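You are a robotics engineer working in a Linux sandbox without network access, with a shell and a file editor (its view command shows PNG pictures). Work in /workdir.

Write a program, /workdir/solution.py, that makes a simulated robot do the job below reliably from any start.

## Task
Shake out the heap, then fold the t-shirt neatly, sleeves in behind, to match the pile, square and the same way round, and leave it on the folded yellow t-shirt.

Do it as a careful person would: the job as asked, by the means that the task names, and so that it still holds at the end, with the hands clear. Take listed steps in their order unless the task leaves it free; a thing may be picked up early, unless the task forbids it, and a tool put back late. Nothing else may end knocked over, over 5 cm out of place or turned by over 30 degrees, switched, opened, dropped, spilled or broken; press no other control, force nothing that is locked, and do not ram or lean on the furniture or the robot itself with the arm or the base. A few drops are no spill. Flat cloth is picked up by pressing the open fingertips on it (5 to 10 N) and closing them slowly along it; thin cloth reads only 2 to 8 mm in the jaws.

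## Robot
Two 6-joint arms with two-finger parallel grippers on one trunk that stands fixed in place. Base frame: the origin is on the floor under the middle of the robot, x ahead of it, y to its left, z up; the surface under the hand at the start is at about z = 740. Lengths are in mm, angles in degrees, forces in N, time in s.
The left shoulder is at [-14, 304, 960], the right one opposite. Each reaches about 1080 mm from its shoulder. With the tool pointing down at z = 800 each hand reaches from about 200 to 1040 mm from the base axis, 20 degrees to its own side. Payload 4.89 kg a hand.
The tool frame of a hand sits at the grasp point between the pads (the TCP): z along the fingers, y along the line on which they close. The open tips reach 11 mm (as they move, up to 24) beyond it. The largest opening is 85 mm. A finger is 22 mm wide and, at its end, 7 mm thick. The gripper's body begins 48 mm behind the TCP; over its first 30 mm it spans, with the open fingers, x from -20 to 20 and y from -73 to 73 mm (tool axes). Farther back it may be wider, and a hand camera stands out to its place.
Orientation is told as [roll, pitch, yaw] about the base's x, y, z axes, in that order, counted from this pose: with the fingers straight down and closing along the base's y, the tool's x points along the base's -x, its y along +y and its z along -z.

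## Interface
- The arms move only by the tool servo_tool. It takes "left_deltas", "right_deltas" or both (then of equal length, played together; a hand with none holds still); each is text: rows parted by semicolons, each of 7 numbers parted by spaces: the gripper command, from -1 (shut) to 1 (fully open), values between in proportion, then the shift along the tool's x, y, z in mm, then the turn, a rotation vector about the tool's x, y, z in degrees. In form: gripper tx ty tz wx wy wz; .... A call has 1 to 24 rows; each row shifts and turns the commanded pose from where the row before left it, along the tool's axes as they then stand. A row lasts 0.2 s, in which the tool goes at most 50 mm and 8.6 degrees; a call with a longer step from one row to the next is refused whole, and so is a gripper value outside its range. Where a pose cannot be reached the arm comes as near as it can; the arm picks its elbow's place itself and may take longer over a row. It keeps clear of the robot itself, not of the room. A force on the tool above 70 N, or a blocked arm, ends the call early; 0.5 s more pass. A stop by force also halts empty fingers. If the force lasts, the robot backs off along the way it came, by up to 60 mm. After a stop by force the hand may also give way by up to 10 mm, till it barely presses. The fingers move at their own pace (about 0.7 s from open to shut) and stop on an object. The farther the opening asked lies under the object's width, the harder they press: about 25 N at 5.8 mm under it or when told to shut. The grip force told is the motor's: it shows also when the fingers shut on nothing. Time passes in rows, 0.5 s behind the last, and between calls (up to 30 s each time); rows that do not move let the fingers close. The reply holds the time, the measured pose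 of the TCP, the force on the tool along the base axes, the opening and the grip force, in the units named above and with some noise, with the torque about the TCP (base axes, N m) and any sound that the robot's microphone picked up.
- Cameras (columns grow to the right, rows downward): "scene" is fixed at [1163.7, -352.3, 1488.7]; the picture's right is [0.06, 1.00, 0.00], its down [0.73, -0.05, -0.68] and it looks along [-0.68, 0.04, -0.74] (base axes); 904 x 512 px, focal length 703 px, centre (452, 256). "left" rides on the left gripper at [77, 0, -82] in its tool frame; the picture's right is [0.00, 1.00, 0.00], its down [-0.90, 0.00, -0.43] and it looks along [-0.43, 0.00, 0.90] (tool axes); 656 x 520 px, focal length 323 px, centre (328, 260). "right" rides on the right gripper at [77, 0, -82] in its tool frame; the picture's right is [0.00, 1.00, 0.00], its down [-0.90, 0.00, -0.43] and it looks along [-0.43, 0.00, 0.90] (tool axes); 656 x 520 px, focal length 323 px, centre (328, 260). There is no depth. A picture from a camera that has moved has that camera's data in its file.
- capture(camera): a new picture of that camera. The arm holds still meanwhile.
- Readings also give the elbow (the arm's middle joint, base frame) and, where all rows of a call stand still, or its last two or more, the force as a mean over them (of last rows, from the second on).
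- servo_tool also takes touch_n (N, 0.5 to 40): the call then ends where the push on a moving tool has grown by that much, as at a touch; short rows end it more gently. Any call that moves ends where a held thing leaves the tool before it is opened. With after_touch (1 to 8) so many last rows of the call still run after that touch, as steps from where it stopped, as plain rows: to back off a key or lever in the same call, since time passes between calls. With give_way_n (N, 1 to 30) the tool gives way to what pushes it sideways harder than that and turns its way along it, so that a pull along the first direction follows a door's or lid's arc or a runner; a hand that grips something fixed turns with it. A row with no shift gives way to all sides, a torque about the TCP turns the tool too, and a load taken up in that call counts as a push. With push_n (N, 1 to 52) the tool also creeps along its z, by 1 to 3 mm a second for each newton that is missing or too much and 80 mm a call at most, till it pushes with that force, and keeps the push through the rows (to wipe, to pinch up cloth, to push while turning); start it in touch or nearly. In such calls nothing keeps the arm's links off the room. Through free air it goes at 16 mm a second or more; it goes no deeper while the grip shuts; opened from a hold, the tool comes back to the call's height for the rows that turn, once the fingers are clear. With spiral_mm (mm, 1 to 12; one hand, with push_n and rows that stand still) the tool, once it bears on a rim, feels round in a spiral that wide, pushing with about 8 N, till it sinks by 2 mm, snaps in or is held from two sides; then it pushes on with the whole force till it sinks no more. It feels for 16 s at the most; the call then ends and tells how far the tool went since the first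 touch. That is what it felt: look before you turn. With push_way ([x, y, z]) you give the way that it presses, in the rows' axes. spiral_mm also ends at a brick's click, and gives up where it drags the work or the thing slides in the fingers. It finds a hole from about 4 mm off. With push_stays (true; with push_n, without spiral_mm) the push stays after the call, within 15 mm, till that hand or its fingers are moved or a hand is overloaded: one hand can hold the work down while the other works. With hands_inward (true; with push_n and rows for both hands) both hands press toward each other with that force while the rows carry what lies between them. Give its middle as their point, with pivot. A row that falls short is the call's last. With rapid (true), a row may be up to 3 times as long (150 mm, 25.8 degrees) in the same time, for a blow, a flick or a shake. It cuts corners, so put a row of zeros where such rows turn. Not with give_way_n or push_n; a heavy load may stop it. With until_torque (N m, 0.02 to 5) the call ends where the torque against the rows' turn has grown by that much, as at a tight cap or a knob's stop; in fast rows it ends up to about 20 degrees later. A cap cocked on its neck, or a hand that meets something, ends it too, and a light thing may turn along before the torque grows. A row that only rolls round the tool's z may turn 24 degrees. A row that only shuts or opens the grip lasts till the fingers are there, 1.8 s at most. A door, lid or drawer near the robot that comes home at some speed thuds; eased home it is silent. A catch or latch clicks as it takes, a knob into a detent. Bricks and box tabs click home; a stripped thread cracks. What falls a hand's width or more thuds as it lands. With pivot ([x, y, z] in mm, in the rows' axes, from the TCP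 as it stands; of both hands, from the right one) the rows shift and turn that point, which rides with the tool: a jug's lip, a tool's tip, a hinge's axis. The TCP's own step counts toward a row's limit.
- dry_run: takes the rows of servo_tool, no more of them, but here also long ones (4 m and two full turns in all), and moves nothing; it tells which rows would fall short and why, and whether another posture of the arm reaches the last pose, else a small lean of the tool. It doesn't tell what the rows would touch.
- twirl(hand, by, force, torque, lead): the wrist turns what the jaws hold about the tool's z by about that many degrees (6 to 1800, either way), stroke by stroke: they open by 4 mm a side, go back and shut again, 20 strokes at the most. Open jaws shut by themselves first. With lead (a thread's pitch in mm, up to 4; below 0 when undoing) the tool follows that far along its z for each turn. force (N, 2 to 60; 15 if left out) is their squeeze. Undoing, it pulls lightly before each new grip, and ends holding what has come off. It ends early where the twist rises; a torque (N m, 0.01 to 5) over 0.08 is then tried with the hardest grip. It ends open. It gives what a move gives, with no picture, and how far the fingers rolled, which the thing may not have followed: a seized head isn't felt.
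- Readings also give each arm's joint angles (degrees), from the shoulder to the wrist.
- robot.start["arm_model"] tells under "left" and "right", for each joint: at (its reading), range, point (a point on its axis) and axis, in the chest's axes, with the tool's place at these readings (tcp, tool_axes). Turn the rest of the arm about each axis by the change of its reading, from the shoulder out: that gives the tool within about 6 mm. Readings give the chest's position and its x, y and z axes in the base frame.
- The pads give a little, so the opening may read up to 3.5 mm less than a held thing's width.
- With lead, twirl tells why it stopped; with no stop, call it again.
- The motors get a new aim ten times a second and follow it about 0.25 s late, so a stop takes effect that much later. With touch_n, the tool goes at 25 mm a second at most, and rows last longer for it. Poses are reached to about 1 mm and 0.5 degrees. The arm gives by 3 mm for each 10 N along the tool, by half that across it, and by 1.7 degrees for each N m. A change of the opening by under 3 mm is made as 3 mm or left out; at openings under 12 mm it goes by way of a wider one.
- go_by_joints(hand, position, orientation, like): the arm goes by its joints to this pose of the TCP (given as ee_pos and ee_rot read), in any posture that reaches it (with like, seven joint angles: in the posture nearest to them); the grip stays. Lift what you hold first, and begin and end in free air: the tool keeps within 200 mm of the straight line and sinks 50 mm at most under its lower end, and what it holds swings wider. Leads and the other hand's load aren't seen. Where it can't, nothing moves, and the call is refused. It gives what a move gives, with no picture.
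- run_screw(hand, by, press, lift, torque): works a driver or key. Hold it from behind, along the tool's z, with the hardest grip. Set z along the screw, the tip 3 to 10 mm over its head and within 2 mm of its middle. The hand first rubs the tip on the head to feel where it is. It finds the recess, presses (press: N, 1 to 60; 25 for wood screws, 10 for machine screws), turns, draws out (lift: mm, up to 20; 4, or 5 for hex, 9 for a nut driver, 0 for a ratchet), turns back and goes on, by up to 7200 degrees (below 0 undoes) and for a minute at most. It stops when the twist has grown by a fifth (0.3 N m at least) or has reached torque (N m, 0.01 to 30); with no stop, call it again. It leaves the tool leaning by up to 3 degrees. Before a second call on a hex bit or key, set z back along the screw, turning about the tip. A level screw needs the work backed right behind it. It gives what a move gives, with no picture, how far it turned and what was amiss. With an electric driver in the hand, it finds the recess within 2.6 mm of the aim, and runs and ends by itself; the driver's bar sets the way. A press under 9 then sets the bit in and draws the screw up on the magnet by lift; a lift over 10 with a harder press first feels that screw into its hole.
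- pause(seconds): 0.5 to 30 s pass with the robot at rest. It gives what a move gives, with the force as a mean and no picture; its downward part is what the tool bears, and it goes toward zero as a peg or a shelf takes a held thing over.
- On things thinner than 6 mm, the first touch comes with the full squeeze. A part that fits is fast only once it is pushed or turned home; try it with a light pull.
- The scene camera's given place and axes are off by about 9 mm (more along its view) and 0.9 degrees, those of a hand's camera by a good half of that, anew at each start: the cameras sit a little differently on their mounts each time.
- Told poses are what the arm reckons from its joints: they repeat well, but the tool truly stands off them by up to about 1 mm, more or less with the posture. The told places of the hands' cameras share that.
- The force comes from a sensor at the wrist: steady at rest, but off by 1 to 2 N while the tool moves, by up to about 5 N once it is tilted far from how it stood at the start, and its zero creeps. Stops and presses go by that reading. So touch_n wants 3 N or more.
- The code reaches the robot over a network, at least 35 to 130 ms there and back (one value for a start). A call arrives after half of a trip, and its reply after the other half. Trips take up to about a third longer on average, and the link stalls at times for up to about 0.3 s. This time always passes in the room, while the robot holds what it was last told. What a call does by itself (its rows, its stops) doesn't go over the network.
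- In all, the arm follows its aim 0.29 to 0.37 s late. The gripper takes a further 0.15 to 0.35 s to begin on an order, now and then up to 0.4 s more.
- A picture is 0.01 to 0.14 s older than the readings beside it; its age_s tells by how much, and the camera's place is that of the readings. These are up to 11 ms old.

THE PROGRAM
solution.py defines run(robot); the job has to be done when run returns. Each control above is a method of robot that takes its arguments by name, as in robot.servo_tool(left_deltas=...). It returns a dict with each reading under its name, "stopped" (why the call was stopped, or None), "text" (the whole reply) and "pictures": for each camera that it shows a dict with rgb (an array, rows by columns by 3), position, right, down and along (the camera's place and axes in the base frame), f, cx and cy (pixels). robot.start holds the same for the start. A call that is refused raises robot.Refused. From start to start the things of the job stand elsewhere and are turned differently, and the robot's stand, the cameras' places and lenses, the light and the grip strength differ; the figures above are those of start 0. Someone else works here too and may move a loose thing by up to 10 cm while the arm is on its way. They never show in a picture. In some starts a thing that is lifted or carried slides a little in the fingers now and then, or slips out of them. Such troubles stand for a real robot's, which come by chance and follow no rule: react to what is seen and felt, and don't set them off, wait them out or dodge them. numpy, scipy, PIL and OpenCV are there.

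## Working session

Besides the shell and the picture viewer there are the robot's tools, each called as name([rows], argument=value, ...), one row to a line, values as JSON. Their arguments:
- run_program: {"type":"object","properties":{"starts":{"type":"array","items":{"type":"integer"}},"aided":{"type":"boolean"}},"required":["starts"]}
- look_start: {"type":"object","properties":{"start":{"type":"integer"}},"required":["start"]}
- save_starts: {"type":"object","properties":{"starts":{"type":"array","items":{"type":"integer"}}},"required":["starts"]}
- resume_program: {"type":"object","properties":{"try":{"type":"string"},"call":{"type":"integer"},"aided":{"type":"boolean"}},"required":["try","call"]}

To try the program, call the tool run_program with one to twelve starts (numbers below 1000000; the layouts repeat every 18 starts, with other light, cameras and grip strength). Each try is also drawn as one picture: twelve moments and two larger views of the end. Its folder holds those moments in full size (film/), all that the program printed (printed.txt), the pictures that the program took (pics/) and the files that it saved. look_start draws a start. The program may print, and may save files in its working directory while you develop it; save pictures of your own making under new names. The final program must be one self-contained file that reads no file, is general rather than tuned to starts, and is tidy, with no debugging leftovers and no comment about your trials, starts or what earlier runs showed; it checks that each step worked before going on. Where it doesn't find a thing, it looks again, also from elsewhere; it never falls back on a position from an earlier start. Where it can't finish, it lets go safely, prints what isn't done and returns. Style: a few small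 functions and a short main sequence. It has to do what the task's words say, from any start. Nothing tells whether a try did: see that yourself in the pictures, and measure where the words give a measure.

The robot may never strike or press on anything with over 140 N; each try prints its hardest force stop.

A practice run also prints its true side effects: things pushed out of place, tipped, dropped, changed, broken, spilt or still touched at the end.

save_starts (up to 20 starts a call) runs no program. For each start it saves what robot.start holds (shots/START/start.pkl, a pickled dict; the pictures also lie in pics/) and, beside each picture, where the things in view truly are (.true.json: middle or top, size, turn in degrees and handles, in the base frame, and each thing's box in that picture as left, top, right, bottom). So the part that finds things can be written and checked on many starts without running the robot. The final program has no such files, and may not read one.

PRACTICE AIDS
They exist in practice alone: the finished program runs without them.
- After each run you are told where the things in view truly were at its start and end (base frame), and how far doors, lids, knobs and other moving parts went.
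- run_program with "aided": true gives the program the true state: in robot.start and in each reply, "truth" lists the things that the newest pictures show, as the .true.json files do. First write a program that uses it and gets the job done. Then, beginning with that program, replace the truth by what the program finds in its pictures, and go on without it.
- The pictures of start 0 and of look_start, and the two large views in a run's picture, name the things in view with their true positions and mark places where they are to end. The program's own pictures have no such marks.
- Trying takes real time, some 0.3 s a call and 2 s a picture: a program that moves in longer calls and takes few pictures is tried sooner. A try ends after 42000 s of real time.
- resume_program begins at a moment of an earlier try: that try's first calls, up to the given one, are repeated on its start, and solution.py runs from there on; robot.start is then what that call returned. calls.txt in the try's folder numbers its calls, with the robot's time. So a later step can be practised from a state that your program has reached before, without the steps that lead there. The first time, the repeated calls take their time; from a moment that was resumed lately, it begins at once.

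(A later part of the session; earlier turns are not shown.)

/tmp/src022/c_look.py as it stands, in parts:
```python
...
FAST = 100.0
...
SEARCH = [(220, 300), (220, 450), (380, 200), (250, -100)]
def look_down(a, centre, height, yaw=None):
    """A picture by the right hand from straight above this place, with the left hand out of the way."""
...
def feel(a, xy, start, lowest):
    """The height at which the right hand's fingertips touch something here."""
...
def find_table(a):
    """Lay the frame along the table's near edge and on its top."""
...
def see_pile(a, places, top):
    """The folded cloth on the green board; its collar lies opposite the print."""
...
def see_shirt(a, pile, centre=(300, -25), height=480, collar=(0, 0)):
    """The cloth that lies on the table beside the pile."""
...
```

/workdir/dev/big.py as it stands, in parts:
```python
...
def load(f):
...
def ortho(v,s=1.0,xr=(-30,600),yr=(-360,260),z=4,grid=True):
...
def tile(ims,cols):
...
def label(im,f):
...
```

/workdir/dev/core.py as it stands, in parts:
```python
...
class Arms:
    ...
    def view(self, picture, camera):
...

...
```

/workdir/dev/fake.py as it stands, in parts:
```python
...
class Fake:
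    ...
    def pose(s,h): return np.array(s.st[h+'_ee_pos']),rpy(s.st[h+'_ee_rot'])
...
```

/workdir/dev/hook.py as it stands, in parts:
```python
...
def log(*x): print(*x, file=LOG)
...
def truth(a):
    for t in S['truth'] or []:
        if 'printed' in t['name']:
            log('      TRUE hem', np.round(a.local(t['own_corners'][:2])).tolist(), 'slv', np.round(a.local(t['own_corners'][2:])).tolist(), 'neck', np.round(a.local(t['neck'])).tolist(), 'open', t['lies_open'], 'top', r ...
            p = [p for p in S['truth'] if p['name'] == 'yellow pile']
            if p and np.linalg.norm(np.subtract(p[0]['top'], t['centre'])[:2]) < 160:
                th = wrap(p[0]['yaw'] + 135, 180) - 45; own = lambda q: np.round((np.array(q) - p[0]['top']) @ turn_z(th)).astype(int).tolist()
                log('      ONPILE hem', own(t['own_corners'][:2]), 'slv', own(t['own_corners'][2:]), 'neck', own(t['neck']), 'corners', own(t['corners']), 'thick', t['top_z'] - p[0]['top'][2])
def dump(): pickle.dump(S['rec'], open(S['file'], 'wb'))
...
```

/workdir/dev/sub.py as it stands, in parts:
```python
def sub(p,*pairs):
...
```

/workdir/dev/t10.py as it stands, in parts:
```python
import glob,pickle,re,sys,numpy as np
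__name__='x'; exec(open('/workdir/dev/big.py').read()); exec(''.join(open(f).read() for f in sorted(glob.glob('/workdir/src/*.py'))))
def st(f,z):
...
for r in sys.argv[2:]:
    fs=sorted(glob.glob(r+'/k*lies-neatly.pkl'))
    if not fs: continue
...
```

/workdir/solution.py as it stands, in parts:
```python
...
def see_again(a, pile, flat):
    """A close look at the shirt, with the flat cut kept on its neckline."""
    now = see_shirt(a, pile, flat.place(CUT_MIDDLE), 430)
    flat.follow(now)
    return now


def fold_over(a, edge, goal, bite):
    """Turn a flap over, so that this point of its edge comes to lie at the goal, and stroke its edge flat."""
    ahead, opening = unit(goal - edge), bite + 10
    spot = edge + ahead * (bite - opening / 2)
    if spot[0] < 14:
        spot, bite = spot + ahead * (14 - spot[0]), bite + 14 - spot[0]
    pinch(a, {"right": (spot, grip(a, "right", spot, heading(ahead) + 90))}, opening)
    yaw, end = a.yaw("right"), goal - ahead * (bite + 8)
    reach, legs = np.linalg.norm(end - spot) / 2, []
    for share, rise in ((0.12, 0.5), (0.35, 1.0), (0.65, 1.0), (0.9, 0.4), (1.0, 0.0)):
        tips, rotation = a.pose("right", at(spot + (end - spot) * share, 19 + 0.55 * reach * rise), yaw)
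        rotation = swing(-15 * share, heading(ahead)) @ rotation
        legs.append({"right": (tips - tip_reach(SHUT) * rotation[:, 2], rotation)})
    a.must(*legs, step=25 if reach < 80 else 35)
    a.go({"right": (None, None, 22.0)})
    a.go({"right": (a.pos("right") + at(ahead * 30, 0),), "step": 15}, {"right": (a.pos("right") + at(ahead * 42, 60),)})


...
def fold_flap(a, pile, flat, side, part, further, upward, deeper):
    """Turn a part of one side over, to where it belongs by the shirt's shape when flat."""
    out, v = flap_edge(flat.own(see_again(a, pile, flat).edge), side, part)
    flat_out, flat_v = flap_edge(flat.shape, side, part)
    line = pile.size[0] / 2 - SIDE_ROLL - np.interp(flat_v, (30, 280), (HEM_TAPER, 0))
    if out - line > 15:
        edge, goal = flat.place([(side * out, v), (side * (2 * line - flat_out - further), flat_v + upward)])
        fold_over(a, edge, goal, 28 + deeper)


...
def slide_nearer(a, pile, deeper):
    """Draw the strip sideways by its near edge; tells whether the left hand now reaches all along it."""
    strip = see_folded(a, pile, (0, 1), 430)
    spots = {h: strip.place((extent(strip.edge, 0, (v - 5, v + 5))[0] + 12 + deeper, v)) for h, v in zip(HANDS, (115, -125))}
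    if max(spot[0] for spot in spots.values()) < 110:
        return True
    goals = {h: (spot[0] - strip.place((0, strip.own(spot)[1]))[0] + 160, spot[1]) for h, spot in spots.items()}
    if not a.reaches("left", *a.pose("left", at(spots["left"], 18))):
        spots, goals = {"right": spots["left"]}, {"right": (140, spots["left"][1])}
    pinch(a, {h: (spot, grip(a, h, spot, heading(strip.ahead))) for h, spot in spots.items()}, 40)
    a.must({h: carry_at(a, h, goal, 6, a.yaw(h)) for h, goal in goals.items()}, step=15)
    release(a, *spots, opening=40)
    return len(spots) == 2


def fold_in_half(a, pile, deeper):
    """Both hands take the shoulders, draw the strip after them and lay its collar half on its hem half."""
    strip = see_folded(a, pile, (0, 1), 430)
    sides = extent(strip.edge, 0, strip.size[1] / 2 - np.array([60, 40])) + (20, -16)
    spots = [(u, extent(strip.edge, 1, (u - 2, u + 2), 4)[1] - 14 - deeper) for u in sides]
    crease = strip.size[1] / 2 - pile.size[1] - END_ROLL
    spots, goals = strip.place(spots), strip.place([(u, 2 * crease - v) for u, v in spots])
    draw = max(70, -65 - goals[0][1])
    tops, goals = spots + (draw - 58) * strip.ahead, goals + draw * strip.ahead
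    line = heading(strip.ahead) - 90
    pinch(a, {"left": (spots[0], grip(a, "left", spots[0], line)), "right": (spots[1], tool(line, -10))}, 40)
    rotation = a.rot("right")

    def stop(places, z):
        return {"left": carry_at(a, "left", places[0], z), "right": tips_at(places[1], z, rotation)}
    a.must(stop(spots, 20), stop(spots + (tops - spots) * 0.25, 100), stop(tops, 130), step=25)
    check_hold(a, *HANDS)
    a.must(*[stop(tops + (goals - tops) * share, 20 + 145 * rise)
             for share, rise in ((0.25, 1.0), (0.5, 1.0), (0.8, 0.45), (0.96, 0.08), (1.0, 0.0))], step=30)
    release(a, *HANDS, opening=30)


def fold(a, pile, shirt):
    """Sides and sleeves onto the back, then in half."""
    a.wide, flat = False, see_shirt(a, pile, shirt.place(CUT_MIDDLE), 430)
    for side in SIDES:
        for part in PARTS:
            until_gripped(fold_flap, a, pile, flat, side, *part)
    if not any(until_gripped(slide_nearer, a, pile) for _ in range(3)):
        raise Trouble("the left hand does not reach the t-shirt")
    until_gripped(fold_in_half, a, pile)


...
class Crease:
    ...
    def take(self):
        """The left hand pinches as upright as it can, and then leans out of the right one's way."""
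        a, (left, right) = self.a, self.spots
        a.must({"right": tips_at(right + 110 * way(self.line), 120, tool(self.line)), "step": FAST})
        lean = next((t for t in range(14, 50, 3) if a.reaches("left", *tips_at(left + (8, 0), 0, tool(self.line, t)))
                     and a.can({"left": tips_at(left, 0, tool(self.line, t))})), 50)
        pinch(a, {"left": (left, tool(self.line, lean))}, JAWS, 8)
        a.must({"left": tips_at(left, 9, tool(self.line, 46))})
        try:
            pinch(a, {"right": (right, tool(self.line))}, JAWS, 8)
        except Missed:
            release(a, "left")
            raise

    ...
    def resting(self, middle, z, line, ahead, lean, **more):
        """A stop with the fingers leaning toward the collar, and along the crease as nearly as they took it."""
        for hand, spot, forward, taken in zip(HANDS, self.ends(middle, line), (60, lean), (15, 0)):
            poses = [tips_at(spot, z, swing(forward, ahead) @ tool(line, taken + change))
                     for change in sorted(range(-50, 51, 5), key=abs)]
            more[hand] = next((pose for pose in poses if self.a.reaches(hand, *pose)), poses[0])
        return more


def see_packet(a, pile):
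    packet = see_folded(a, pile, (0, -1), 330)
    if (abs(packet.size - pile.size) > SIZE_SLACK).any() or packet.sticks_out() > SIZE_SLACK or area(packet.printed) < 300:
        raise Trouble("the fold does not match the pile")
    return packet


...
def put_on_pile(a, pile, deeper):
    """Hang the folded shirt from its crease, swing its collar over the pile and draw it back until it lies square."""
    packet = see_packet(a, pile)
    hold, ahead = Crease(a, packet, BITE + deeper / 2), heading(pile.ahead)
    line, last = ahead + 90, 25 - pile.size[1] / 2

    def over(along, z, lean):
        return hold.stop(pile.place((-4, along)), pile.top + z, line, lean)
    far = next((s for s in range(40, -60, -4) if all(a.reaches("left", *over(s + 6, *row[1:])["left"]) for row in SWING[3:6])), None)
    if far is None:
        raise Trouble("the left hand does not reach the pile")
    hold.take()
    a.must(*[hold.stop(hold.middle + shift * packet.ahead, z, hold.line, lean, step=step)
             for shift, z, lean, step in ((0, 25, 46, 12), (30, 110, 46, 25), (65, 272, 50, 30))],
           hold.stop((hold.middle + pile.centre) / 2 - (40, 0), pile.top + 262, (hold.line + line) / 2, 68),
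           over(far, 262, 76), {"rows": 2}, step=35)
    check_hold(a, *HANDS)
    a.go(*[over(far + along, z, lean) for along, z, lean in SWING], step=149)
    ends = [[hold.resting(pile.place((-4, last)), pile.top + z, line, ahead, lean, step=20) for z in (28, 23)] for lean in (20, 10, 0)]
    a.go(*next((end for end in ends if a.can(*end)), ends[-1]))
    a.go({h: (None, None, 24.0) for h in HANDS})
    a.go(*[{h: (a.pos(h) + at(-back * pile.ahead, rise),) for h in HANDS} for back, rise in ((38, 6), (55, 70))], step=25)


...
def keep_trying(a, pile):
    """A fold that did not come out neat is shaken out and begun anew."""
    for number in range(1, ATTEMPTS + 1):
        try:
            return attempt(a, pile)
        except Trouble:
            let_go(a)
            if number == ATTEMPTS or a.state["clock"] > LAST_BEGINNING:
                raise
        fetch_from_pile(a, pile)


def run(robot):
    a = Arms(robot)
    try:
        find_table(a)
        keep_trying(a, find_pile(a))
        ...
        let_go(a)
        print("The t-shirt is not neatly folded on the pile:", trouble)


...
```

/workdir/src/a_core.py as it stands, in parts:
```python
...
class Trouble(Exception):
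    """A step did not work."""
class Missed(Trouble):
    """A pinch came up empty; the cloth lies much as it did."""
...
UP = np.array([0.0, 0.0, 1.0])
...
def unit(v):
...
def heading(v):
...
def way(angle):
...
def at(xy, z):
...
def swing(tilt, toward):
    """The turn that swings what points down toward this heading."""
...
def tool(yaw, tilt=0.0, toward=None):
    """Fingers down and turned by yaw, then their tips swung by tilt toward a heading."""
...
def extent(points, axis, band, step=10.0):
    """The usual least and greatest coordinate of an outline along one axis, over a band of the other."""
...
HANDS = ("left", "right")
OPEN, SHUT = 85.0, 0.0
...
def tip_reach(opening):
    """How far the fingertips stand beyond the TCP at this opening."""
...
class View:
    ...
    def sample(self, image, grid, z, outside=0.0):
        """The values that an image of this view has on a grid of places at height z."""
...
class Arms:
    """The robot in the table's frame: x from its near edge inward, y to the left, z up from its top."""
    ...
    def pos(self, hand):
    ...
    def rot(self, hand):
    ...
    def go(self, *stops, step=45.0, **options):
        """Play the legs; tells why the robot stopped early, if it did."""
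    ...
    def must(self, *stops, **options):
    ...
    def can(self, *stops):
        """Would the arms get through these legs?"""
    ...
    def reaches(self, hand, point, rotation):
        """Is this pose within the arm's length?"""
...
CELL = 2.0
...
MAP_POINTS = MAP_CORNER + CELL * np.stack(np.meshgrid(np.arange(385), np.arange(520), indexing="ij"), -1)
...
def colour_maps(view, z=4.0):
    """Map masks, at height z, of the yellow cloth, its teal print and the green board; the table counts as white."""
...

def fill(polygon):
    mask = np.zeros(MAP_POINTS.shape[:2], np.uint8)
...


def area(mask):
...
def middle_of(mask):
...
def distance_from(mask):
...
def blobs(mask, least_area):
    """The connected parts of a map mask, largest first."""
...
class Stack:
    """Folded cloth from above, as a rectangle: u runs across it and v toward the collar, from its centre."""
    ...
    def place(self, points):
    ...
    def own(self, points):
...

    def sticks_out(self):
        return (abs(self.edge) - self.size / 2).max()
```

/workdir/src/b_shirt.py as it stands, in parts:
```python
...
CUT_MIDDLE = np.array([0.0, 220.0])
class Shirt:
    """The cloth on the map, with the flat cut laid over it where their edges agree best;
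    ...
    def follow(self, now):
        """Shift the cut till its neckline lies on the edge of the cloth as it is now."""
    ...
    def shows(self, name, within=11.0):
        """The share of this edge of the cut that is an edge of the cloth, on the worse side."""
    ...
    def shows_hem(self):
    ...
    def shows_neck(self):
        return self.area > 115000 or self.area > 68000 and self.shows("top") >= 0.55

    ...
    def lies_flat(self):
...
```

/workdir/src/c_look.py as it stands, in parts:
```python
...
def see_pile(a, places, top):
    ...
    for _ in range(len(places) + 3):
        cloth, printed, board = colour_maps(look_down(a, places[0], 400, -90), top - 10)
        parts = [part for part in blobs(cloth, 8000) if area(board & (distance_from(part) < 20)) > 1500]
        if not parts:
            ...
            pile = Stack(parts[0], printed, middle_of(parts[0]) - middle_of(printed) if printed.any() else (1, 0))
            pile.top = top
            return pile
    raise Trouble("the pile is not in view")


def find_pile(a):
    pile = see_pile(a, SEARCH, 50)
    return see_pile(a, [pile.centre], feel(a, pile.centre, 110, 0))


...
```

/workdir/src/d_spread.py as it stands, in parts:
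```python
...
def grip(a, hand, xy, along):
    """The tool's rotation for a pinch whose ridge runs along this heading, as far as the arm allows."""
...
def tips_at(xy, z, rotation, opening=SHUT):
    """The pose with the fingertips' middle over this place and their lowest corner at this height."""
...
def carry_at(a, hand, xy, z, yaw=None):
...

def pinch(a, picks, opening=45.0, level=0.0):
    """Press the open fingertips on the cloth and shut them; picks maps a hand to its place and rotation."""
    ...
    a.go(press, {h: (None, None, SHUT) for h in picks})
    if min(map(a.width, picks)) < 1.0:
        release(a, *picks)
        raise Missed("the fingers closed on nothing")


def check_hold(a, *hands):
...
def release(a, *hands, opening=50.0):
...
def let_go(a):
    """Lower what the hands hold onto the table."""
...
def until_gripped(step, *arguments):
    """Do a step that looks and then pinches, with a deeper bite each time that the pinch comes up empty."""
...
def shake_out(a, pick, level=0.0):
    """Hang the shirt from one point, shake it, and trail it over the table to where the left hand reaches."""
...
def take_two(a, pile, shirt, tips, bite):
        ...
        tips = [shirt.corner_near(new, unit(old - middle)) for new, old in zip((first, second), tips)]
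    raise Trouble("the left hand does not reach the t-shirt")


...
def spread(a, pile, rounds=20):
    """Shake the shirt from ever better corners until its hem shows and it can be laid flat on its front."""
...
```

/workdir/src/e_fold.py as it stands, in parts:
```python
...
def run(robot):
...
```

View /workdir/dev/v.png

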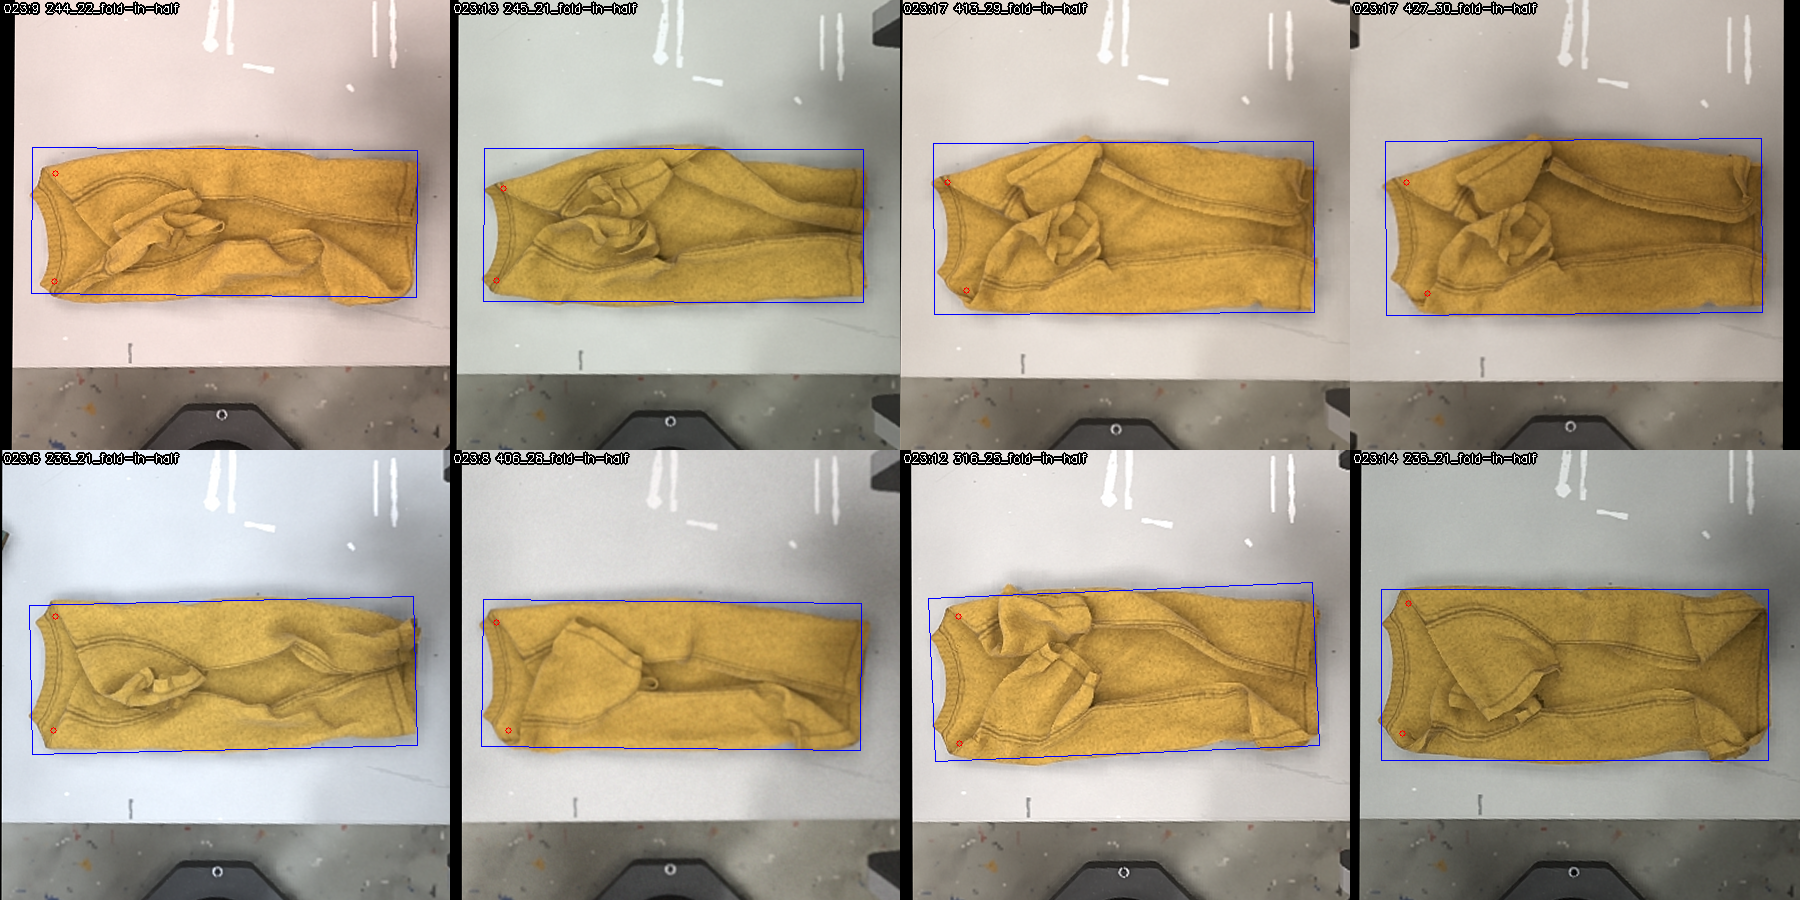

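```bash
cd /workdir && ls runs/023_start6/k*pkl | tail -4; cat > dev/hm.py <<'E'
#!/usr/bin/env python3
# hm.py out run... : stereo height map of the packet on the pile
import glob,sys,numpy as np
__name__='x'; exec(open('/workdir/dev/big.py').read())
ims=[]
for r in sys.argv[2:]:
    fs=sorted(glob.glob(r+'/k*lies-neatly.pkl'))[-1:]+sorted(glob.glob(r+'/k*-neat.pkl'))[-2:]
    if len(fs)<3: continue
    V=[load(f) for f in fs]; d=V[0][1]; o,ax=d['frame']; p=[t for t in d['truth'] if t['name']=='yellow pile'][0]; c=((np.array(p['top'])-o)@ax)
    R=lambda v,z,sh=(0,0):ortho(v,1.0,(c[0]-150+sh[0],c[0]+150+sh[0]),(c[1]-150+sh[1],c[1]+150+sh[1]),z,False)[:300,:300]
    def F(v,z,sh=(0,0)):
        g=np.log(R(v,z,sh)[...,2].astype(np.float32)+5); g=cv2.GaussianBlur(g,(0,0),.8)-cv2.GaussianBlur(g,(0,0),3); return g/np.sqrt(cv2.GaussianBlur(g*g,(0,0),4)+1e-6)
    zs=np.arange(0,112,1.5); sc=np.array([cv2.GaussianBlur(F(V[0][0],z)*(F(V[1][0],z)+F(V[2][0],z)),(0,0),4) for z in zs])
    H=cv2.medianBlur((zs[sc.argmax(0)]-c[2]).astype(np.float32),5)
    im=R(V[0][0],70); col=cv2.applyColorMap(np.clip(H/50*255,0,255).astype(np.uint8),cv2.COLORMAP_JET); m=(im[...,0]<0.7*im[...,2])|(cv2.blur((im[...,0]<0.7*im[...,2]).astype(np.float32),(61,61))>0.55)
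    im[m]=0.45*im[m]+0.55*col[m]
    for i in range(45,270,30):
        for j in range(60,250,36): cv2.putText(im,'%d'%H[i,j],(j-8,i+4),0,.35,(0,0,0),1)
    ims.append(label(cv2.resize(im,None,fx=1.3,fy=1.3),fs[0]))
cv2.imwrite(sys.argv[1],tile(ims,5))
E
python3 dev/hm.py dev/v.png runs/023_start{6,8,10,12,14}
```

```text
runs/023_start6/k257_23_see-packet.pkl
runs/023_start6/k291_24_lies-neatly.pkl
runs/023_start6/k293_25_-neat.pkl
runs/023_start6/k295_26_-neat.pkl
```

View /workdir/dev/v.png

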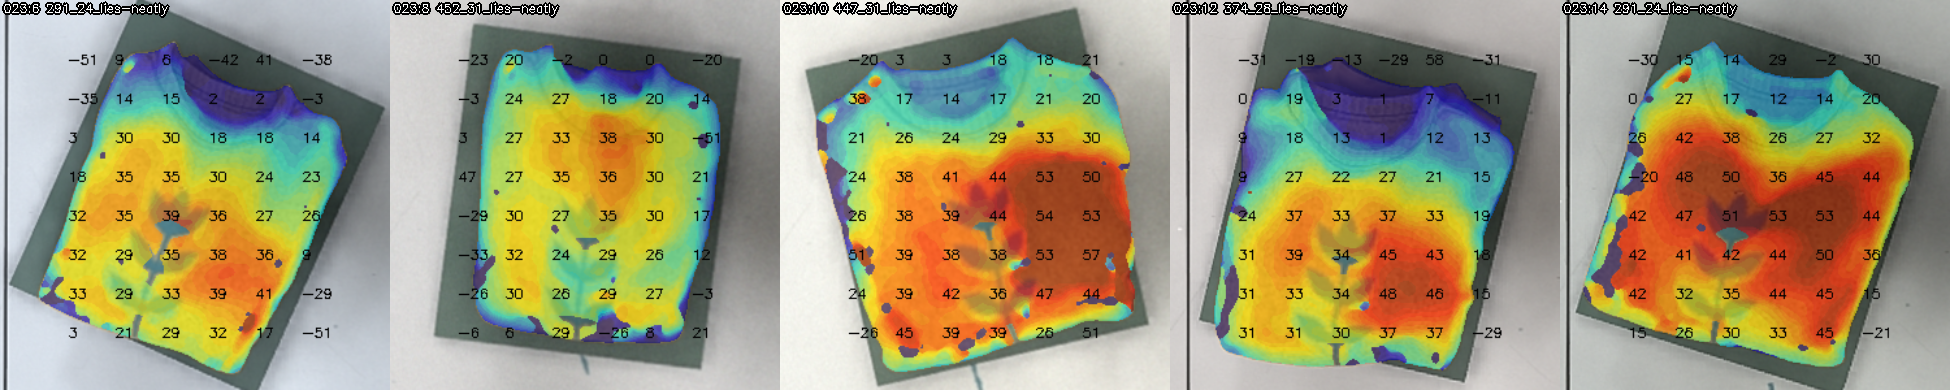

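```bash
cd /workdir && cat > dev/t11.py <<'E'
import glob,pickle,re,sys,numpy as np
from multiprocessing import Pool
nm=__name__; __name__='x'; exec(open('/workdir/dev/big.py').read()); exec(''.join(open(f).read() for f in sorted(glob.glob('/workdir/src/*.py')))); __name__=nm
def one(f):
    v,d=load(f); c,p,_=colour_maps(v); c&=MAP_POINTS[...,1]<265; b=blobs(c,3000)
    if not b or area(b[0])<68000 or not d['truth']: return
    s=Shirt(b[0],p,c,(0,0)); 
    if not s.shows_hem():
        s2=Shirt(b[0],p,c,way(62))
        if s2.shows_hem(): s=s2
    if s.lies_flat() or not (s.shows_hem() or s.shows('top')>.55): return
    o,ax=d['frame']; t=[t for t in d['truth'] if 'printed' in t['name']][0]; C=(np.array(t['own_corners'])-o)@ax
    u=s.own(C[:,:2])[:,0]; sign=np.sign(u[0]-u[1]) if s.shows_hem() else np.sign(u[2]-u[3])
    return f,'HEM' if s.shows_hem() else 'NECK',sign,area(s.printed),area(s.printed&(s.depth<-30)),s.pose,round(s.shows('top'),2)
R=[r for r in Pool(4).map(one,sorted(glob.glob('runs/02[0-3]_start*/k*spread.pkl'))) if r]
pickle.dump(R,open('/tmp/states.pkl','wb'))
for k in ('HEM','NECK'):
  for sg in (-1,1): print(k,sg,[(int(r[3]),int(r[4])) for r in R if r[1]==k and r[2]==sg])
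E
nproc; time python3 dev/t11.py
```

```text
2
HEM -1 [(0, 0), (1480, 1480), (0, 0), (812, 420), (776, 776), (0, 0), (0, 0), (0, 0), (0, 0), (0, 0), (1192, 1192), (0, 0), (0, 0), (1268, 748), (0, 0), (0, 0), (0, 0)]
HEM 1 [(0, 0), (0, 0), (0, 0), (560, 560), (12, 0), (0, 0), (0, 0), (0, 0), (0, 0), (0, 0), (0, 0), (0, 0), (0, 0), (0, 0), (0, 0), (0, 0), (0, 0), (0, 0), (0, 0), (0, 0), (0, 0)]
NECK -1 [(0, 0), (0, 0), (0, 0), (0, 0), (0, 0), (0, 0), (0, 0), (0, 0), (0, 0), (0, 0), (0, 0), (0, 0), (0, 0), (0, 0)]
NECK 1 [(1276, 1276), (1284, 1284), (952, 952), (1220, 1220), (920, 920), (1108, 1108), (676, 676), (476, 476), (0, 0), (0, 0), (1444, 1444), (36, 36), (1032, 1032), (548, 0), (1012, 1012), (824, 824), (652, 652), (1024, 1024), (904, 904), (1344, 1344), (1148, 1148), (1132, 1132), (0, 0)]
real	0m22.208s
user	0m40.756s
sys	0m2.568s
```

```bash
cd /workdir && cp -r src /tmp/src023 && python3 - <<'E'
exec(open('dev/sub.py').read())
sub('src/a_core.py',
('''def fill(polygon):''','''def crease_map(view, z):
    """Map mask, at height z, of where the shading changes sharply."""
    shade = view.sample(np.log(cv2.GaussianBlur(view.rgb[..., 0].astype(np.float32), (0, 0), 2.0) + 5), MAP_POINTS, z)
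    return np.hypot(*np.gradient(shade, CELL)) > 0.014


def fill(polygon):'''),
('''    def sticks_out(self):
        return (abs(self.edge) - self.size / 2).max()''','''    def sticks_out(self):
        return (abs(self.edge) - self.size / 2).max()

    def print_top(self):
        """The middle of the print's upper end, on the map."""
        own = self.own(MAP_POINTS[self.printed])
        return self.place((own[own[:, 1] > own[:, 1].max() - 30, 0].mean(), own[:, 1].max()))'''))
sub('src/b_shirt.py',('self.shows("top") >= 0.55','self.shows("top") >= 0.75'))
sub('src/c_look.py',
('''        cloth, printed, board = colour_maps(look_down(a, places[0], 400, -90), top - 10)
''','''        view = look_down(a, places[0], 400, -90)
        cloth, printed, board = colour_maps(view, top - 10)
'''),
('''            pile.top = top
''','''            pile.top, pile.creased = top, crease_map(view, top - 10)
'''),
('''def find_pile(a):
    pile = see_pile(a, SEARCH, 50)
    return see_pile(a, [pile.centre], feel(a, pile.centre, 110, 0))
''','''def level_lens(a, pile, top):
    """Two pictures of the pile, a known way apart, show how far the camera is off along its view."""
    views = [look_down(a, pile.place((0, v)), 400, -90) for v in (-70, 70)]
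    first, second = (colour_maps(view, top - 10)[0] & (distance_from(pile.mask) < 12) for view in views)
    moved = (views[1].origin - views[0].origin)[:2]
    error = (middle_of(second) - middle_of(first)) @ moved / (moved @ moved) * (views[1].origin[2] - top)
    if abs(error) < 20:
        a.lens_shift = a.lens_shift + error * UP @ views[1].axes


def find_pile(a):
    pile = see_pile(a, SEARCH, 50)
    top = feel(a, pile.centre, 110, 0)
    level_lens(a, pile, top)
    return see_pile(a, [pile.centre, *SEARCH], top)
'''))
sub('src/d_spread.py',
('def pinch(a, picks, opening=45.0, level=0.0):','def pinch(a, picks, opening=45.0, level=0.0, least=1.0):'),
('''    if min(map(a.width, picks)) < 1.0:
        release(a, *picks)
        raise Missed("the fingers closed on nothing")''','''    if min(map(a.width, picks)) < least:
        release(a, *picks)
        raise Missed("the fingers caught too little cloth")'''))
E
cat > src/e_fold.py <<'E'


# ---------------------------------------------------------------- folding
SIDE_ROLL = {-1: 16.0, 1: 10.0}  # by how much the near and the far fold round and open out
END_ROLL = 34.0                  # what the rounding of the last fold takes
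HEM_TAPER = 5.0                  # the hem half is folded narrower, so that it stays hidden
HEM_PINCH = 60.0                 # how far above the hem a side is taken
FLAP_LEAN = 15.0


def see_again(a, pile, flat):
    """A close look at the shirt, with the flat cut kept on its neckline."""
    now = see_shirt(a, pile, flat.place(CUT_MIDDLE), 430)
    flat.follow(now)
    return now


def fold_over(a, edge, goal, bite):
    """Turn a flap over, so that this point of its edge comes to lie at the goal, and stroke its edge flat."""
    ahead, opening = unit(goal - edge), bite + 10
    spot = edge + ahead * (bite - opening / 2)
    if spot[0] < 14:
        spot, bite = spot + ahead * (14 - spot[0]), bite + 14 - spot[0]
    pinch(a, {"right": (spot, grip(a, "right", spot, heading(ahead) + 90))}, opening)
    yaw, end = a.yaw("right"), goal - ahead * (bite + 8)
    reach, legs = np.linalg.norm(end - spot) / 2, []
    for share, rise in ((0.12, 0.5), (0.35, 1.0), (0.65, 1.0), (0.9, 0.4), (1.0, 0.0)):
        tips, rotation = a.pose("right", at(spot + (end - spot) * share, 19 + 0.55 * reach * rise), yaw)
        rotation = swing(-FLAP_LEAN * share, heading(ahead)) @ rotation
        legs.append({"right": (tips - tip_reach(SHUT) * rotation[:, 2], rotation)})
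    a.must(*legs, step=25 if reach < 80 else 35)
    check_hold(a, "right")
    a.go({"right": (None, None, 22.0)})
    a.go({"right": (a.pos("right") + at(ahead * 30, 0),), "step": 15}, {"right": (a.pos("right") + at(ahead * 42, 60),)})


def flap_edge(shape, side, part):
    """How far out, and how far up, the hem or the sleeve of one side is taken."""
    out, v = side * shape[:, 0], shape[:, 1]
    band, spare = (v > 200, 25) if part == "sleeve" else (abs(v - v.min() - HEM_PINCH) < 12, 5)
    level = np.median(v[band & (out > out[band].max() - spare)])
    return out[abs(v - level) < 4].max(), level


def fold_flap(a, pile, flat, side, part, deeper):
    """Turn a part of one side over, to where it belongs by the shirt's shape when flat."""
    out, v = flap_edge(flat.own(see_again(a, pile, flat).edge), side, part)
    flat_out, flat_v = flap_edge(flat.shape, side, part)
    narrower, upward = (2.5, 10) if part == "sleeve" else (HEM_TAPER, 5)
    line = pile.size[0] / 2 - SIDE_ROLL[side] - narrower
    if out - line > 15:
        fold_over(a, *flat.place([(side * out, v), (side * (2 * line - flat_out), flat_v + upward)]), 28 + deeper)


def see_folded(a, pile, collar, height):
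    shirt = see_shirt(a, pile, (175, 0), height)
    return Stack(shirt.mask, shirt.printed, collar)


def slide_nearer(a, pile, deeper):
    """Draw the strip sideways by its near edge; tells whether the left hand now reaches all along it."""
    strip = see_folded(a, pile, (0, 1), 430)
    if not -40 < strip.size[0] - pile.size[0] < 15 or strip.sticks_out() > 25:
        raise Trouble("the sides are not folded in straight")
    spots = {h: strip.place((extent(strip.edge, 0, (v - 5, v + 5))[0] + 12 + deeper, v)) for h, v in zip(HANDS, (115, -125))}
    if max(spot[0] for spot in spots.values()) < 110:
        return True
    goals = {h: (spot[0] - strip.place((0, strip.own(spot)[1]))[0] + 160, spot[1]) for h, spot in spots.items()}
    if not a.reaches("left", *a.pose("left", at(spots["left"], 18))):
        spots, goals = {"right": spots["left"]}, {"right": (140, spots["left"][1])}
    pinch(a, {h: (spot, grip(a, h, spot, heading(strip.ahead))) for h, spot in spots.items()}, 40)
    a.must({h: carry_at(a, h, goal, 6, a.yaw(h)) for h, goal in goals.items()}, step=15)
    release(a, *spots, opening=40)
    return len(spots) == 2


def fold_in_half(a, pile, deeper):
    """Both hands take the shoulders, draw the strip after them and lay its collar half on its hem half."""
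    strip = see_folded(a, pile, (0, 1), 430)
    sides = extent(strip.edge, 0, strip.size[1] / 2 - np.array([60, 40])) + (20, -16)
    spots = [(u, min(extent(strip.edge, 1, (u - 2, u + 2), 4)[1] - 15, strip.size[1] / 2 - 27) - deeper) for u in sides]
    crease = strip.size[1] / 2 - pile.size[1] - END_ROLL
    spots, goals = strip.place(spots), strip.place([(u, 2 * crease - v) for u, v in spots])
    draw = max(70, -65 - goals[0][1])
    tops, goals = spots + (draw - 58) * strip.ahead, goals + draw * strip.ahead
    line = heading(strip.ahead) - 90
    pinch(a, {"left": (spots[0], grip(a, "left", spots[0], line)), "right": (spots[1], tool(line, -10))}, 40, least=1.6)
    rotation = a.rot("right")

    def stop(places, z):
        return {"left": carry_at(a, "left", places[0], z), "right": tips_at(places[1], z, rotation)}
    a.must(stop(spots, 20), stop(spots + (tops - spots) * 0.25, 100), stop(tops, 130), step=25)
    check_hold(a, *HANDS)
    a.must(*[stop(tops + (goals - tops) * share, 20 + 145 * rise)
             for share, rise in ((0.25, 1.0), (0.5, 1.0), (0.8, 0.45), (0.96, 0.08), (1.0, 0.0))], step=30)
    release(a, *HANDS, opening=30)


def fold(a, pile, shirt):
    """Sides and sleeves onto the back, then in half."""
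    a.wide, flat = False, see_shirt(a, pile, shirt.place(CUT_MIDDLE), 430)
    for side in SIDE_ROLL:
        for part in ("hem", "sleeve"):
            until_gripped(fold_flap, a, pile, flat, side, part)
    if not any(until_gripped(slide_nearer, a, pile) for _ in range(3)):
        raise Trouble("the left hand does not reach the t-shirt")
    until_gripped(fold_in_half, a, pile)


# ---------------------------------------------------------------- onto the pile
# The left hand does not reach the pile's far end, so the collar is swung there. Per row: how far the hands are
# from their farthest place, their height over the pile, and the lean of the left one.
SWING = [(-80, 272, 73), (-160, 277, 70), (-84, 308, 73), (0, 266, 76), (0, 218, 73), (-3, 86, 66), (-40, 54, 62)]
HANDS_APART = 66.0


class Crease:
    """Both hands side by side on the folded shirt's crease."""

    def __init__(self, a, packet, bite):
        middle = extent(packet.edge, 0, np.array([20, 40]) - packet.size[1] / 2).mean()
        spots = [(u, extent(packet.edge, 1, (u - 5, u + 5))[0] + bite) for u in middle + np.array([0.5, -0.5]) * HANDS_APART]
        self.spots = left, right = packet.place(spots)
        self.a, self.middle, self.line, self.span = a, (left + right) / 2, heading(right - left), np.linalg.norm(right - left) + 5

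    def take(self):
        """The left hand pinches as upright as it can, and then leans out of the right one's way."""
        a, (left, right) = self.a, self.spots
        a.must({"right": tips_at(right + 110 * way(self.line), 120, tool(self.line)), "step": FAST})
        lean = next((t for t in range(14, 50, 3) if a.reaches("left", *tips_at(left + (8, 0), 0, tool(self.line, t)))
                     and a.can({"left": tips_at(left, 0, tool(self.line, t))})), 50)
        pinch(a, {"left": (left, tool(self.line, lean))}, level=8, least=2.0)
        a.must({"left": tips_at(left, 9, tool(self.line, 46))})
        try:
            pinch(a, {"right": (right, tool(self.line))}, level=8, least=2.0)
        except Missed:
            release(a, "left")
            raise

    def ends(self, middle, line):
        return [middle + side * self.span / 2 * way(line) for side in (-1, 1)]

    def stop(self, middle, z, line, lean, **more):
        a, (left, right) = self.a, self.ends(middle, line)
        toward = a.toward("left", left) + np.interp(line, (44, 46, 70, 85), (10, 0, 0, 15))
        rotation = tool(line, max(lean, a.lean("left", at(left, z + 10), line)), toward)
        return {"left": tips_at(left, z, rotation), "right": carry_at(a, "right", right, z, line), **more}

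    def resting(self, middle, z, line, lean, **more):
        """A stop with the fingers leaning toward the collar, and along the crease as nearly as they took it."""
        for hand, spot, forward, taken in zip(HANDS, self.ends(middle, line), (60, lean), (15, 0)):
            poses = [tips_at(spot, z, swing(forward, line - 90) @ tool(line, taken + change))
                     for change in sorted(range(-50, 51, 5), key=abs)]
            more[hand] = next((pose for pose in poses if self.a.reaches(hand, *pose)), poses[0])
        return more

    def leave(self, back):
        """The left fingers slip out while the right ones still hold."""
        a = self.a
        for hand, opening in zip(HANDS, (38.0, 28.0)):
            a.go({hand: (a.pos(hand) + 4 * UP, None, opening)})
            a.go({hand: (a.pos(hand) + at(40 * back, 6),)}, {hand: (a.pos(hand) + at(85 * back, 35),), "step": 45}, step=20)


def see_packet(a, pile):
    packet = see_folded(a, pile, (0, -1), 330)
    if (abs(packet.size - pile.size - (-6, 12)) > 24).any() or packet.sticks_out() > 18 or area(packet.printed) < area(pile.printed):
        raise Trouble("the fold does not match the pile")
    return packet


def put_on_pile(a, pile, deeper):
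    """Hang the folded shirt from its crease, swing its collar over the pile and draw it back until it lies square."""
    packet = see_packet(a, pile)
    hold, line, last = Crease(a, packet, 13 + deeper / 2), heading(pile.ahead) + 90, pile.place((0, 25 - pile.size[1] / 2))

    def over(along, z, lean):
        return hold.stop(pile.place((0, along)), pile.top + z, line, lean)
    far = next((s for s in range(40, -60, -4) if all(a.reaches("left", *over(s + 6, *row[1:])["left"]) for row in SWING[3:6])), None)
    if far is None:
        raise Trouble("the left hand does not reach the pile")
    hold.take()
    a.must(*[hold.stop(hold.middle + shift * packet.ahead, z, hold.line, lean, step=step)
             for shift, z, lean, step in ((0, 25, 46, 12), (30, 110, 46, 25), (65, 272, 50, 30))],
           hold.stop((hold.middle + pile.centre) / 2 - (40, 0), pile.top + 262, (hold.line + line) / 2, 68),
           over(far, 262, 76), {"rows": 2}, step=35)
    check_hold(a, *HANDS)
    a.go(*[over(far + along, z, lean) for along, z, lean in SWING], step=149)
    ends = [[hold.resting(last, pile.top + z, line, lean, step=20) for z in (28, 23)] for lean in (20, 10, 0)]
    a.go(*next((end for end in ends if a.can(*end)), ends[-1]))
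    hold.leave(-pile.ahead)
    return packet


def flaws(a, pile, packet):
    """What is amiss with the shirt on the pile. Its print tells where its collar is."""
    now = see_pile(a, [pile.centre], pile.top + 18)
    if area(now.printed) < 0.7 * area(packet.printed):
        return ["its print is hidden"]
    collar = now.print_top() + (packet.size[1] / 2 - packet.own(packet.print_top())[1]) * now.ahead
    own = now.own(MAP_POINTS) - now.own(collar)
    plain = ((distance_from(~now.mask) > 22) & (distance_from(now.printed) > 13)
             & (np.linalg.norm(own + (0, 20), axis=-1) > 72) & ((abs(own[..., 0]) > 16) | (own[..., 1] > -150)))
    found = {"it is too large": (now.size - pile.size).max() > 24,
             "it overhangs the pile": (abs(pile.own(now.place(now.edge))) - pile.size / 2).max() > 23,
             "a part sticks out": now.sticks_out() > 13,
             "its collar is out of place": abs(pile.own(collar) - (0, pile.size[1] / 2)).max() > 20,
             "it is creased": area(now.creased & plain) > 200}
    return [flaw for flaw, there in found.items() if there]


def fetch_from_pile(a, pile):
    """Take the shirt off the pile, if it lies on it or against it."""
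    now = see_pile(a, [pile.centre, *SEARCH], pile.top)
    for part in (now.mask, *blobs(now.mask & (distance_from(pile.mask) > 25), 2000)):
        spot = MAP_POINTS[part][distance_from(~part)[part].argmax()]
        level = feel(a, spot, pile.top + 55, -10)
        if level > pile.top + 2.5 or level < pile.top - 15:
            shake_out(a, (spot, grip(a, "right", spot, heading(pile.ahead))), level)
            return see_pile(a, [pile.centre, *SEARCH], pile.top)
    return now


# ---------------------------------------------------------------- the job
ATTEMPTS, LAST_BEGINNING = 4, 1400.0


def attempt(a, pile):
    fold(a, pile, spread(a, pile))
    pile = see_pile(a, [pile.centre, *SEARCH], pile.top)
    amiss = flaws(a, pile, until_gripped(put_on_pile, a, pile))
    if amiss:
        raise Trouble(", ".join(amiss))


def keep_trying(a, pile):
    """A fold that did not come out neat is shaken out and begun anew."""
    for number in range(ATTEMPTS):
        try:
            return attempt(a, fetch_from_pile(a, pile) if number else pile)
        except Trouble:
            let_go(a)
            if number == ATTEMPTS - 1 or a.state["clock"] > LAST_BEGINNING:
                raise


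def run(robot):
    a = Arms(robot)
    try:
        find_table(a)
        keep_trying(a, find_pile(a))
    except Trouble as trouble:
        let_go(a)
        print("The t-shirt is not neatly folded on the pile:", trouble)
E
cat dev/fake.py dev/sum.sh
```

```text
"""Kinematic stand-in for the robot: checks rows and reach, replays a fixed picture."""
import sys; exec(open('/workdir/dev/coll.py').read())
HALF=[(0,0),(155,0),(159,256),(195,245),(205,340),(132,386),(52,425),(30,415),(0,411)]; POLY=np.array(HALF+[(-u,v) for u,v in HALF[-2:0:-1]],float)
def put(P,c,ang,up=False):
    R=Rot.from_euler('z',ang-90,degrees=True).as_matrix()[:2,:2]; return (np.array(P)-(0,0))@R.T+c,((np.mean(P,0)@R.T+c) if up else None)
HEAP=([(110,-50),(290,-60),(300,110),(200,130),(100,100)],None); KITE=([(115,180),(160,0),(390,-235),(330,0)],None); TRI=[(155,0),(159,256),(195,245),(243,325),(132,386),(52,425),(0,411),(-52,425),(-132,386),(-243,325),(-195,245),(-159,256)]
DIAG=([(100,200),(200,-140),(300,-150),(560,-50)],None); TEE=[(155,0),(159,256),(240,300),(-240,300),(-159,256),(-155,0)]
STRIP=[(-72,0),(72,0),(86,200),(92,404),(52,425),(0,411),(-52,425),(-92,404),(-86,200)]; PACK=[(-86,198),(86,198),(92,404),(52,425),(0,411),(-52,425),(-92,404)]
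def picture(s):
    import inspect; names=[f.function for f in inspect.stack()]; Q=0; end=-1 if Q else 1
    c,ang=((250+30*(s.n//2%2),175),-98) if Q else ((190+30*(s.n//2%2),-225),82)
    if 'see_packet' in names: return put(PACK,(160,85+203),-90,not Q)
    if 'slide_nearer' in names: return put(STRIP,c,ang)
    if 'slide_nearer' in names or 'fold_in_half' in names: return put(STRIP,(160,c[1]),-90 if Q else 90)
    if 'fold_flap' in names: s.f=getattr(s,'f',0)+1; return put(POLY,c,ang)
    if 'spread' not in names: return put(POLY,c,ang) if 'fold' in names else HEAP
    s.k+=1; return ([HEAP,KITE,put(TRI,(500,-160+290),200-0) and put(np.array(TRI)*(-1,1),(490,90),200) and (lambda P:(np.array(P[0])+(95,200)-P[0][9],None))(put(TRI,(0,0),200)),put(TEE,(200,-165),60,bool(Q))]+[put(POLY,c,ang)]*9)[s.k-1]
PILES=[(220,390,8),(250,410,-24),(170,365,20),(250,400,20)]
class Fake:
    class Refused(Exception): pass
    def __init__(s, start=0):
        s.start=pickle.load(open(f'/workdir/shots/{start}/start.pkl','rb')); s.st=dict(s.start)
        s.q={h:np.array(s.start[h+'_joint angles'])[J] for h in K}; s.k=0; s.n=start
    def pose(s,h): return np.array(s.st[h+'_ee_pos']),rpy(s.st[h+'_ee_rot'])
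    def play(s,kw,loud):
        rows={h:[np.array(r.split(),float) for r in kw[h+'_deltas'].split(';')] for h in K if h+'_deltas' in kw}
        P={h:s.pose(h) for h in K}; q=dict(s.q); n=len(next(iter(rows.values()))); assert n<=24 and all(len(r)==n for r in rows.values()); m=3 if kw.get('rapid') else 1; bad=None
        T=lambda p:np.round((p-OR)@AX)
        for i in range(n):
            for h in rows:
                r=rows[h][i]; p,R=P[h]
                if loud: assert np.linalg.norm(r[1:4])<=50*m and np.linalg.norm(r[4:])<=8.6*m and abs(r[0])<=1,r
                p=p+R@r[1:4]; R=R@Rot.from_rotvec(r[4:],degrees=True).as_matrix(); P[h]=p,R; q[h],e=K[h].ik(p,R,q[h])
                if e>3 or q[h][2]<8 or q[h][2]>160: bad=bad or 'REACH %s %s %s err %.0f'%(h,T(p),np.round(q[h]),e)
            c=clearance(q['left'],q['right'])
            if c<(-10 if loud else -15): bad=bad or 'CLEAR %.0f L%s R%s'%(c,T(P['left'][0]),T(P['right'][0]))
        if bad and loud: print('  !!',bad)
        return rows,P,q,n,bad
    def servo_tool(s,**kw):
        if kw.get('touch_n')==3.5:
            rr=kw['right_deltas'].split(';'); d=np.linalg.norm(s.pose('left')[0]-s.pose('right')[0]); most=d+sum(np.linalg.norm(np.array(r.split(),float)[1:4]) for r in rr); k=max(1,len(rr)-6)
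            for h in K: kw[h+'_deltas']=';'.join(kw[h+'_deltas'].split(';')[:k])
        stop=None
        if kw.get('touch_n',0)>3:
            h=[k for k in kw if k.endswith('deltas')][0]; p,R=s.pose(h[:-7]); t=(p+23*R[:,2]-OR)@AX; lev=51 if t[1]>290 else 0; kw[h]=';'.join(kw[h].split(';')[:max(1,int(round((t[2]-lev)/5)))]); stop='changed by as much'
        rows,P,s.q,n,bad=s.play(kw,True)
        for h in rows:
            p,R=P[h]; s.st[h+'_ee_pos']=list(p); s.st[h+'_ee_rot']=list(to_rpy(R)); s.st[h+'_grip_width']=max(3,(rows[h][-1][0]+1)*42.5); s.st[h+'_joint angles']=list(np.insert(s.q[h],2,0))
        s.st['clock']+=n*.2+.6
        return dict(s.st,stopped=stop,pictures={},text='')
    def dry_run(s,**kw):
        bad=s.play(kw,False)[-1]; return dict(text='rows fall short: '+bad if bad else 'every row is in reach',stopped=None)
    def pause(s,seconds): return dict(s.st,stopped=None,pictures={})
    def capture(s,camera):
        pic=dict(s.start['pictures'][camera])
        if camera!='scene':
            p,R=s.pose(camera); pic.update(position=p+R@[77,0,-82],right=R@[0,1,0],down=R@[-.903,0,-.43],along=R@[-.43,0,.903])
            c,r=np.meshgrid(np.arange(656.),np.arange(520.)); d=pic['along']+(c[...,None]-328)/323*pic['right']+(r[...,None]-260)/323*pic['down']
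            P=to_uv(pic['position']+d*((745-pic['position'][2])/np.minimum(d[...,2:],-1e-3))); x,y=P[...,1]-587,P[...,0]
            im=np.full((520,656,3),200,np.uint8); im[x<-4]=110; px,py,th=PILES[s.n//4]; P2=to_uv(pic['position']+d*((782-pic['position'][2])/np.minimum(d[...,2:],-1e-3))); z=((P2[...,1]-587-px)+1j*(P2[...,0]-py))*np.exp(-1j*np.radians(th))
            im[(abs(z.real)<135)&(abs(z.imag)<115)]=(70,82,77); im[(abs(z.real)<109)&(abs(z.imag)<90)]=(200,160,70); im[abs(z+45)<18]=(60,120,120)
            sh=picture(s); m=np.zeros((1400,1400),np.uint8); cv2.fillPoly(m,[np.int32(np.array(sh[0])+500)],1)
            if sh[1] is not None: cv2.circle(m,tuple(int(v) for v in np.array(sh[1])+500),15,2,-1)
            mm=cv2.remap(m,np.float32(x+500),np.float32(y+500),cv2.INTER_NEAREST); im[mm==1]=(200,160,70); im[mm==2]=(60,120,120); pic['rgb']=im
        B=lambda x,y:list(uv(y,x+587,741))
        s.st['truth']=[dict(name='printed',own_corners=[B(90,20),B(300,-20),B(100,-30),B(310,30)],neck=B(200,90),lies_open=.5,top_z=760),dict(name='folded',centre=B(*PILES[s.n//4][:2]),yaw=PILES[s.n//4][2]-135)]
        return dict(truth=s.st['truth'],text='',stopped=None,pictures={camera:pic})
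if __name__=='__main__':
    import os; os.makedirs('/tmp/fk',exist_ok=True); os.chdir('/tmp/fk'); g={}; exec(open('/workdir/solution.py').read(),g)
    for st in sys.argv[1:]: print('==',st); g['run'](Fake(int(st)))
#!/bin/bash
for d in runs/$1_start*; do echo "== $d"; grep "TROUBLE\|^   #" $d/log.txt | grep -v "rows [12] took\|lie square" | cut -c1-260; grep "STACK" $d/log.txt | tail -3 | sed "s/, '.*'\]//"; grep -A2 "^landed\|^done" $d/log.txt | grep ONPILE; grep "^above\|^put" $d/log.txt | head -2 | sed 's/wall=[0-9]* //'; done
```

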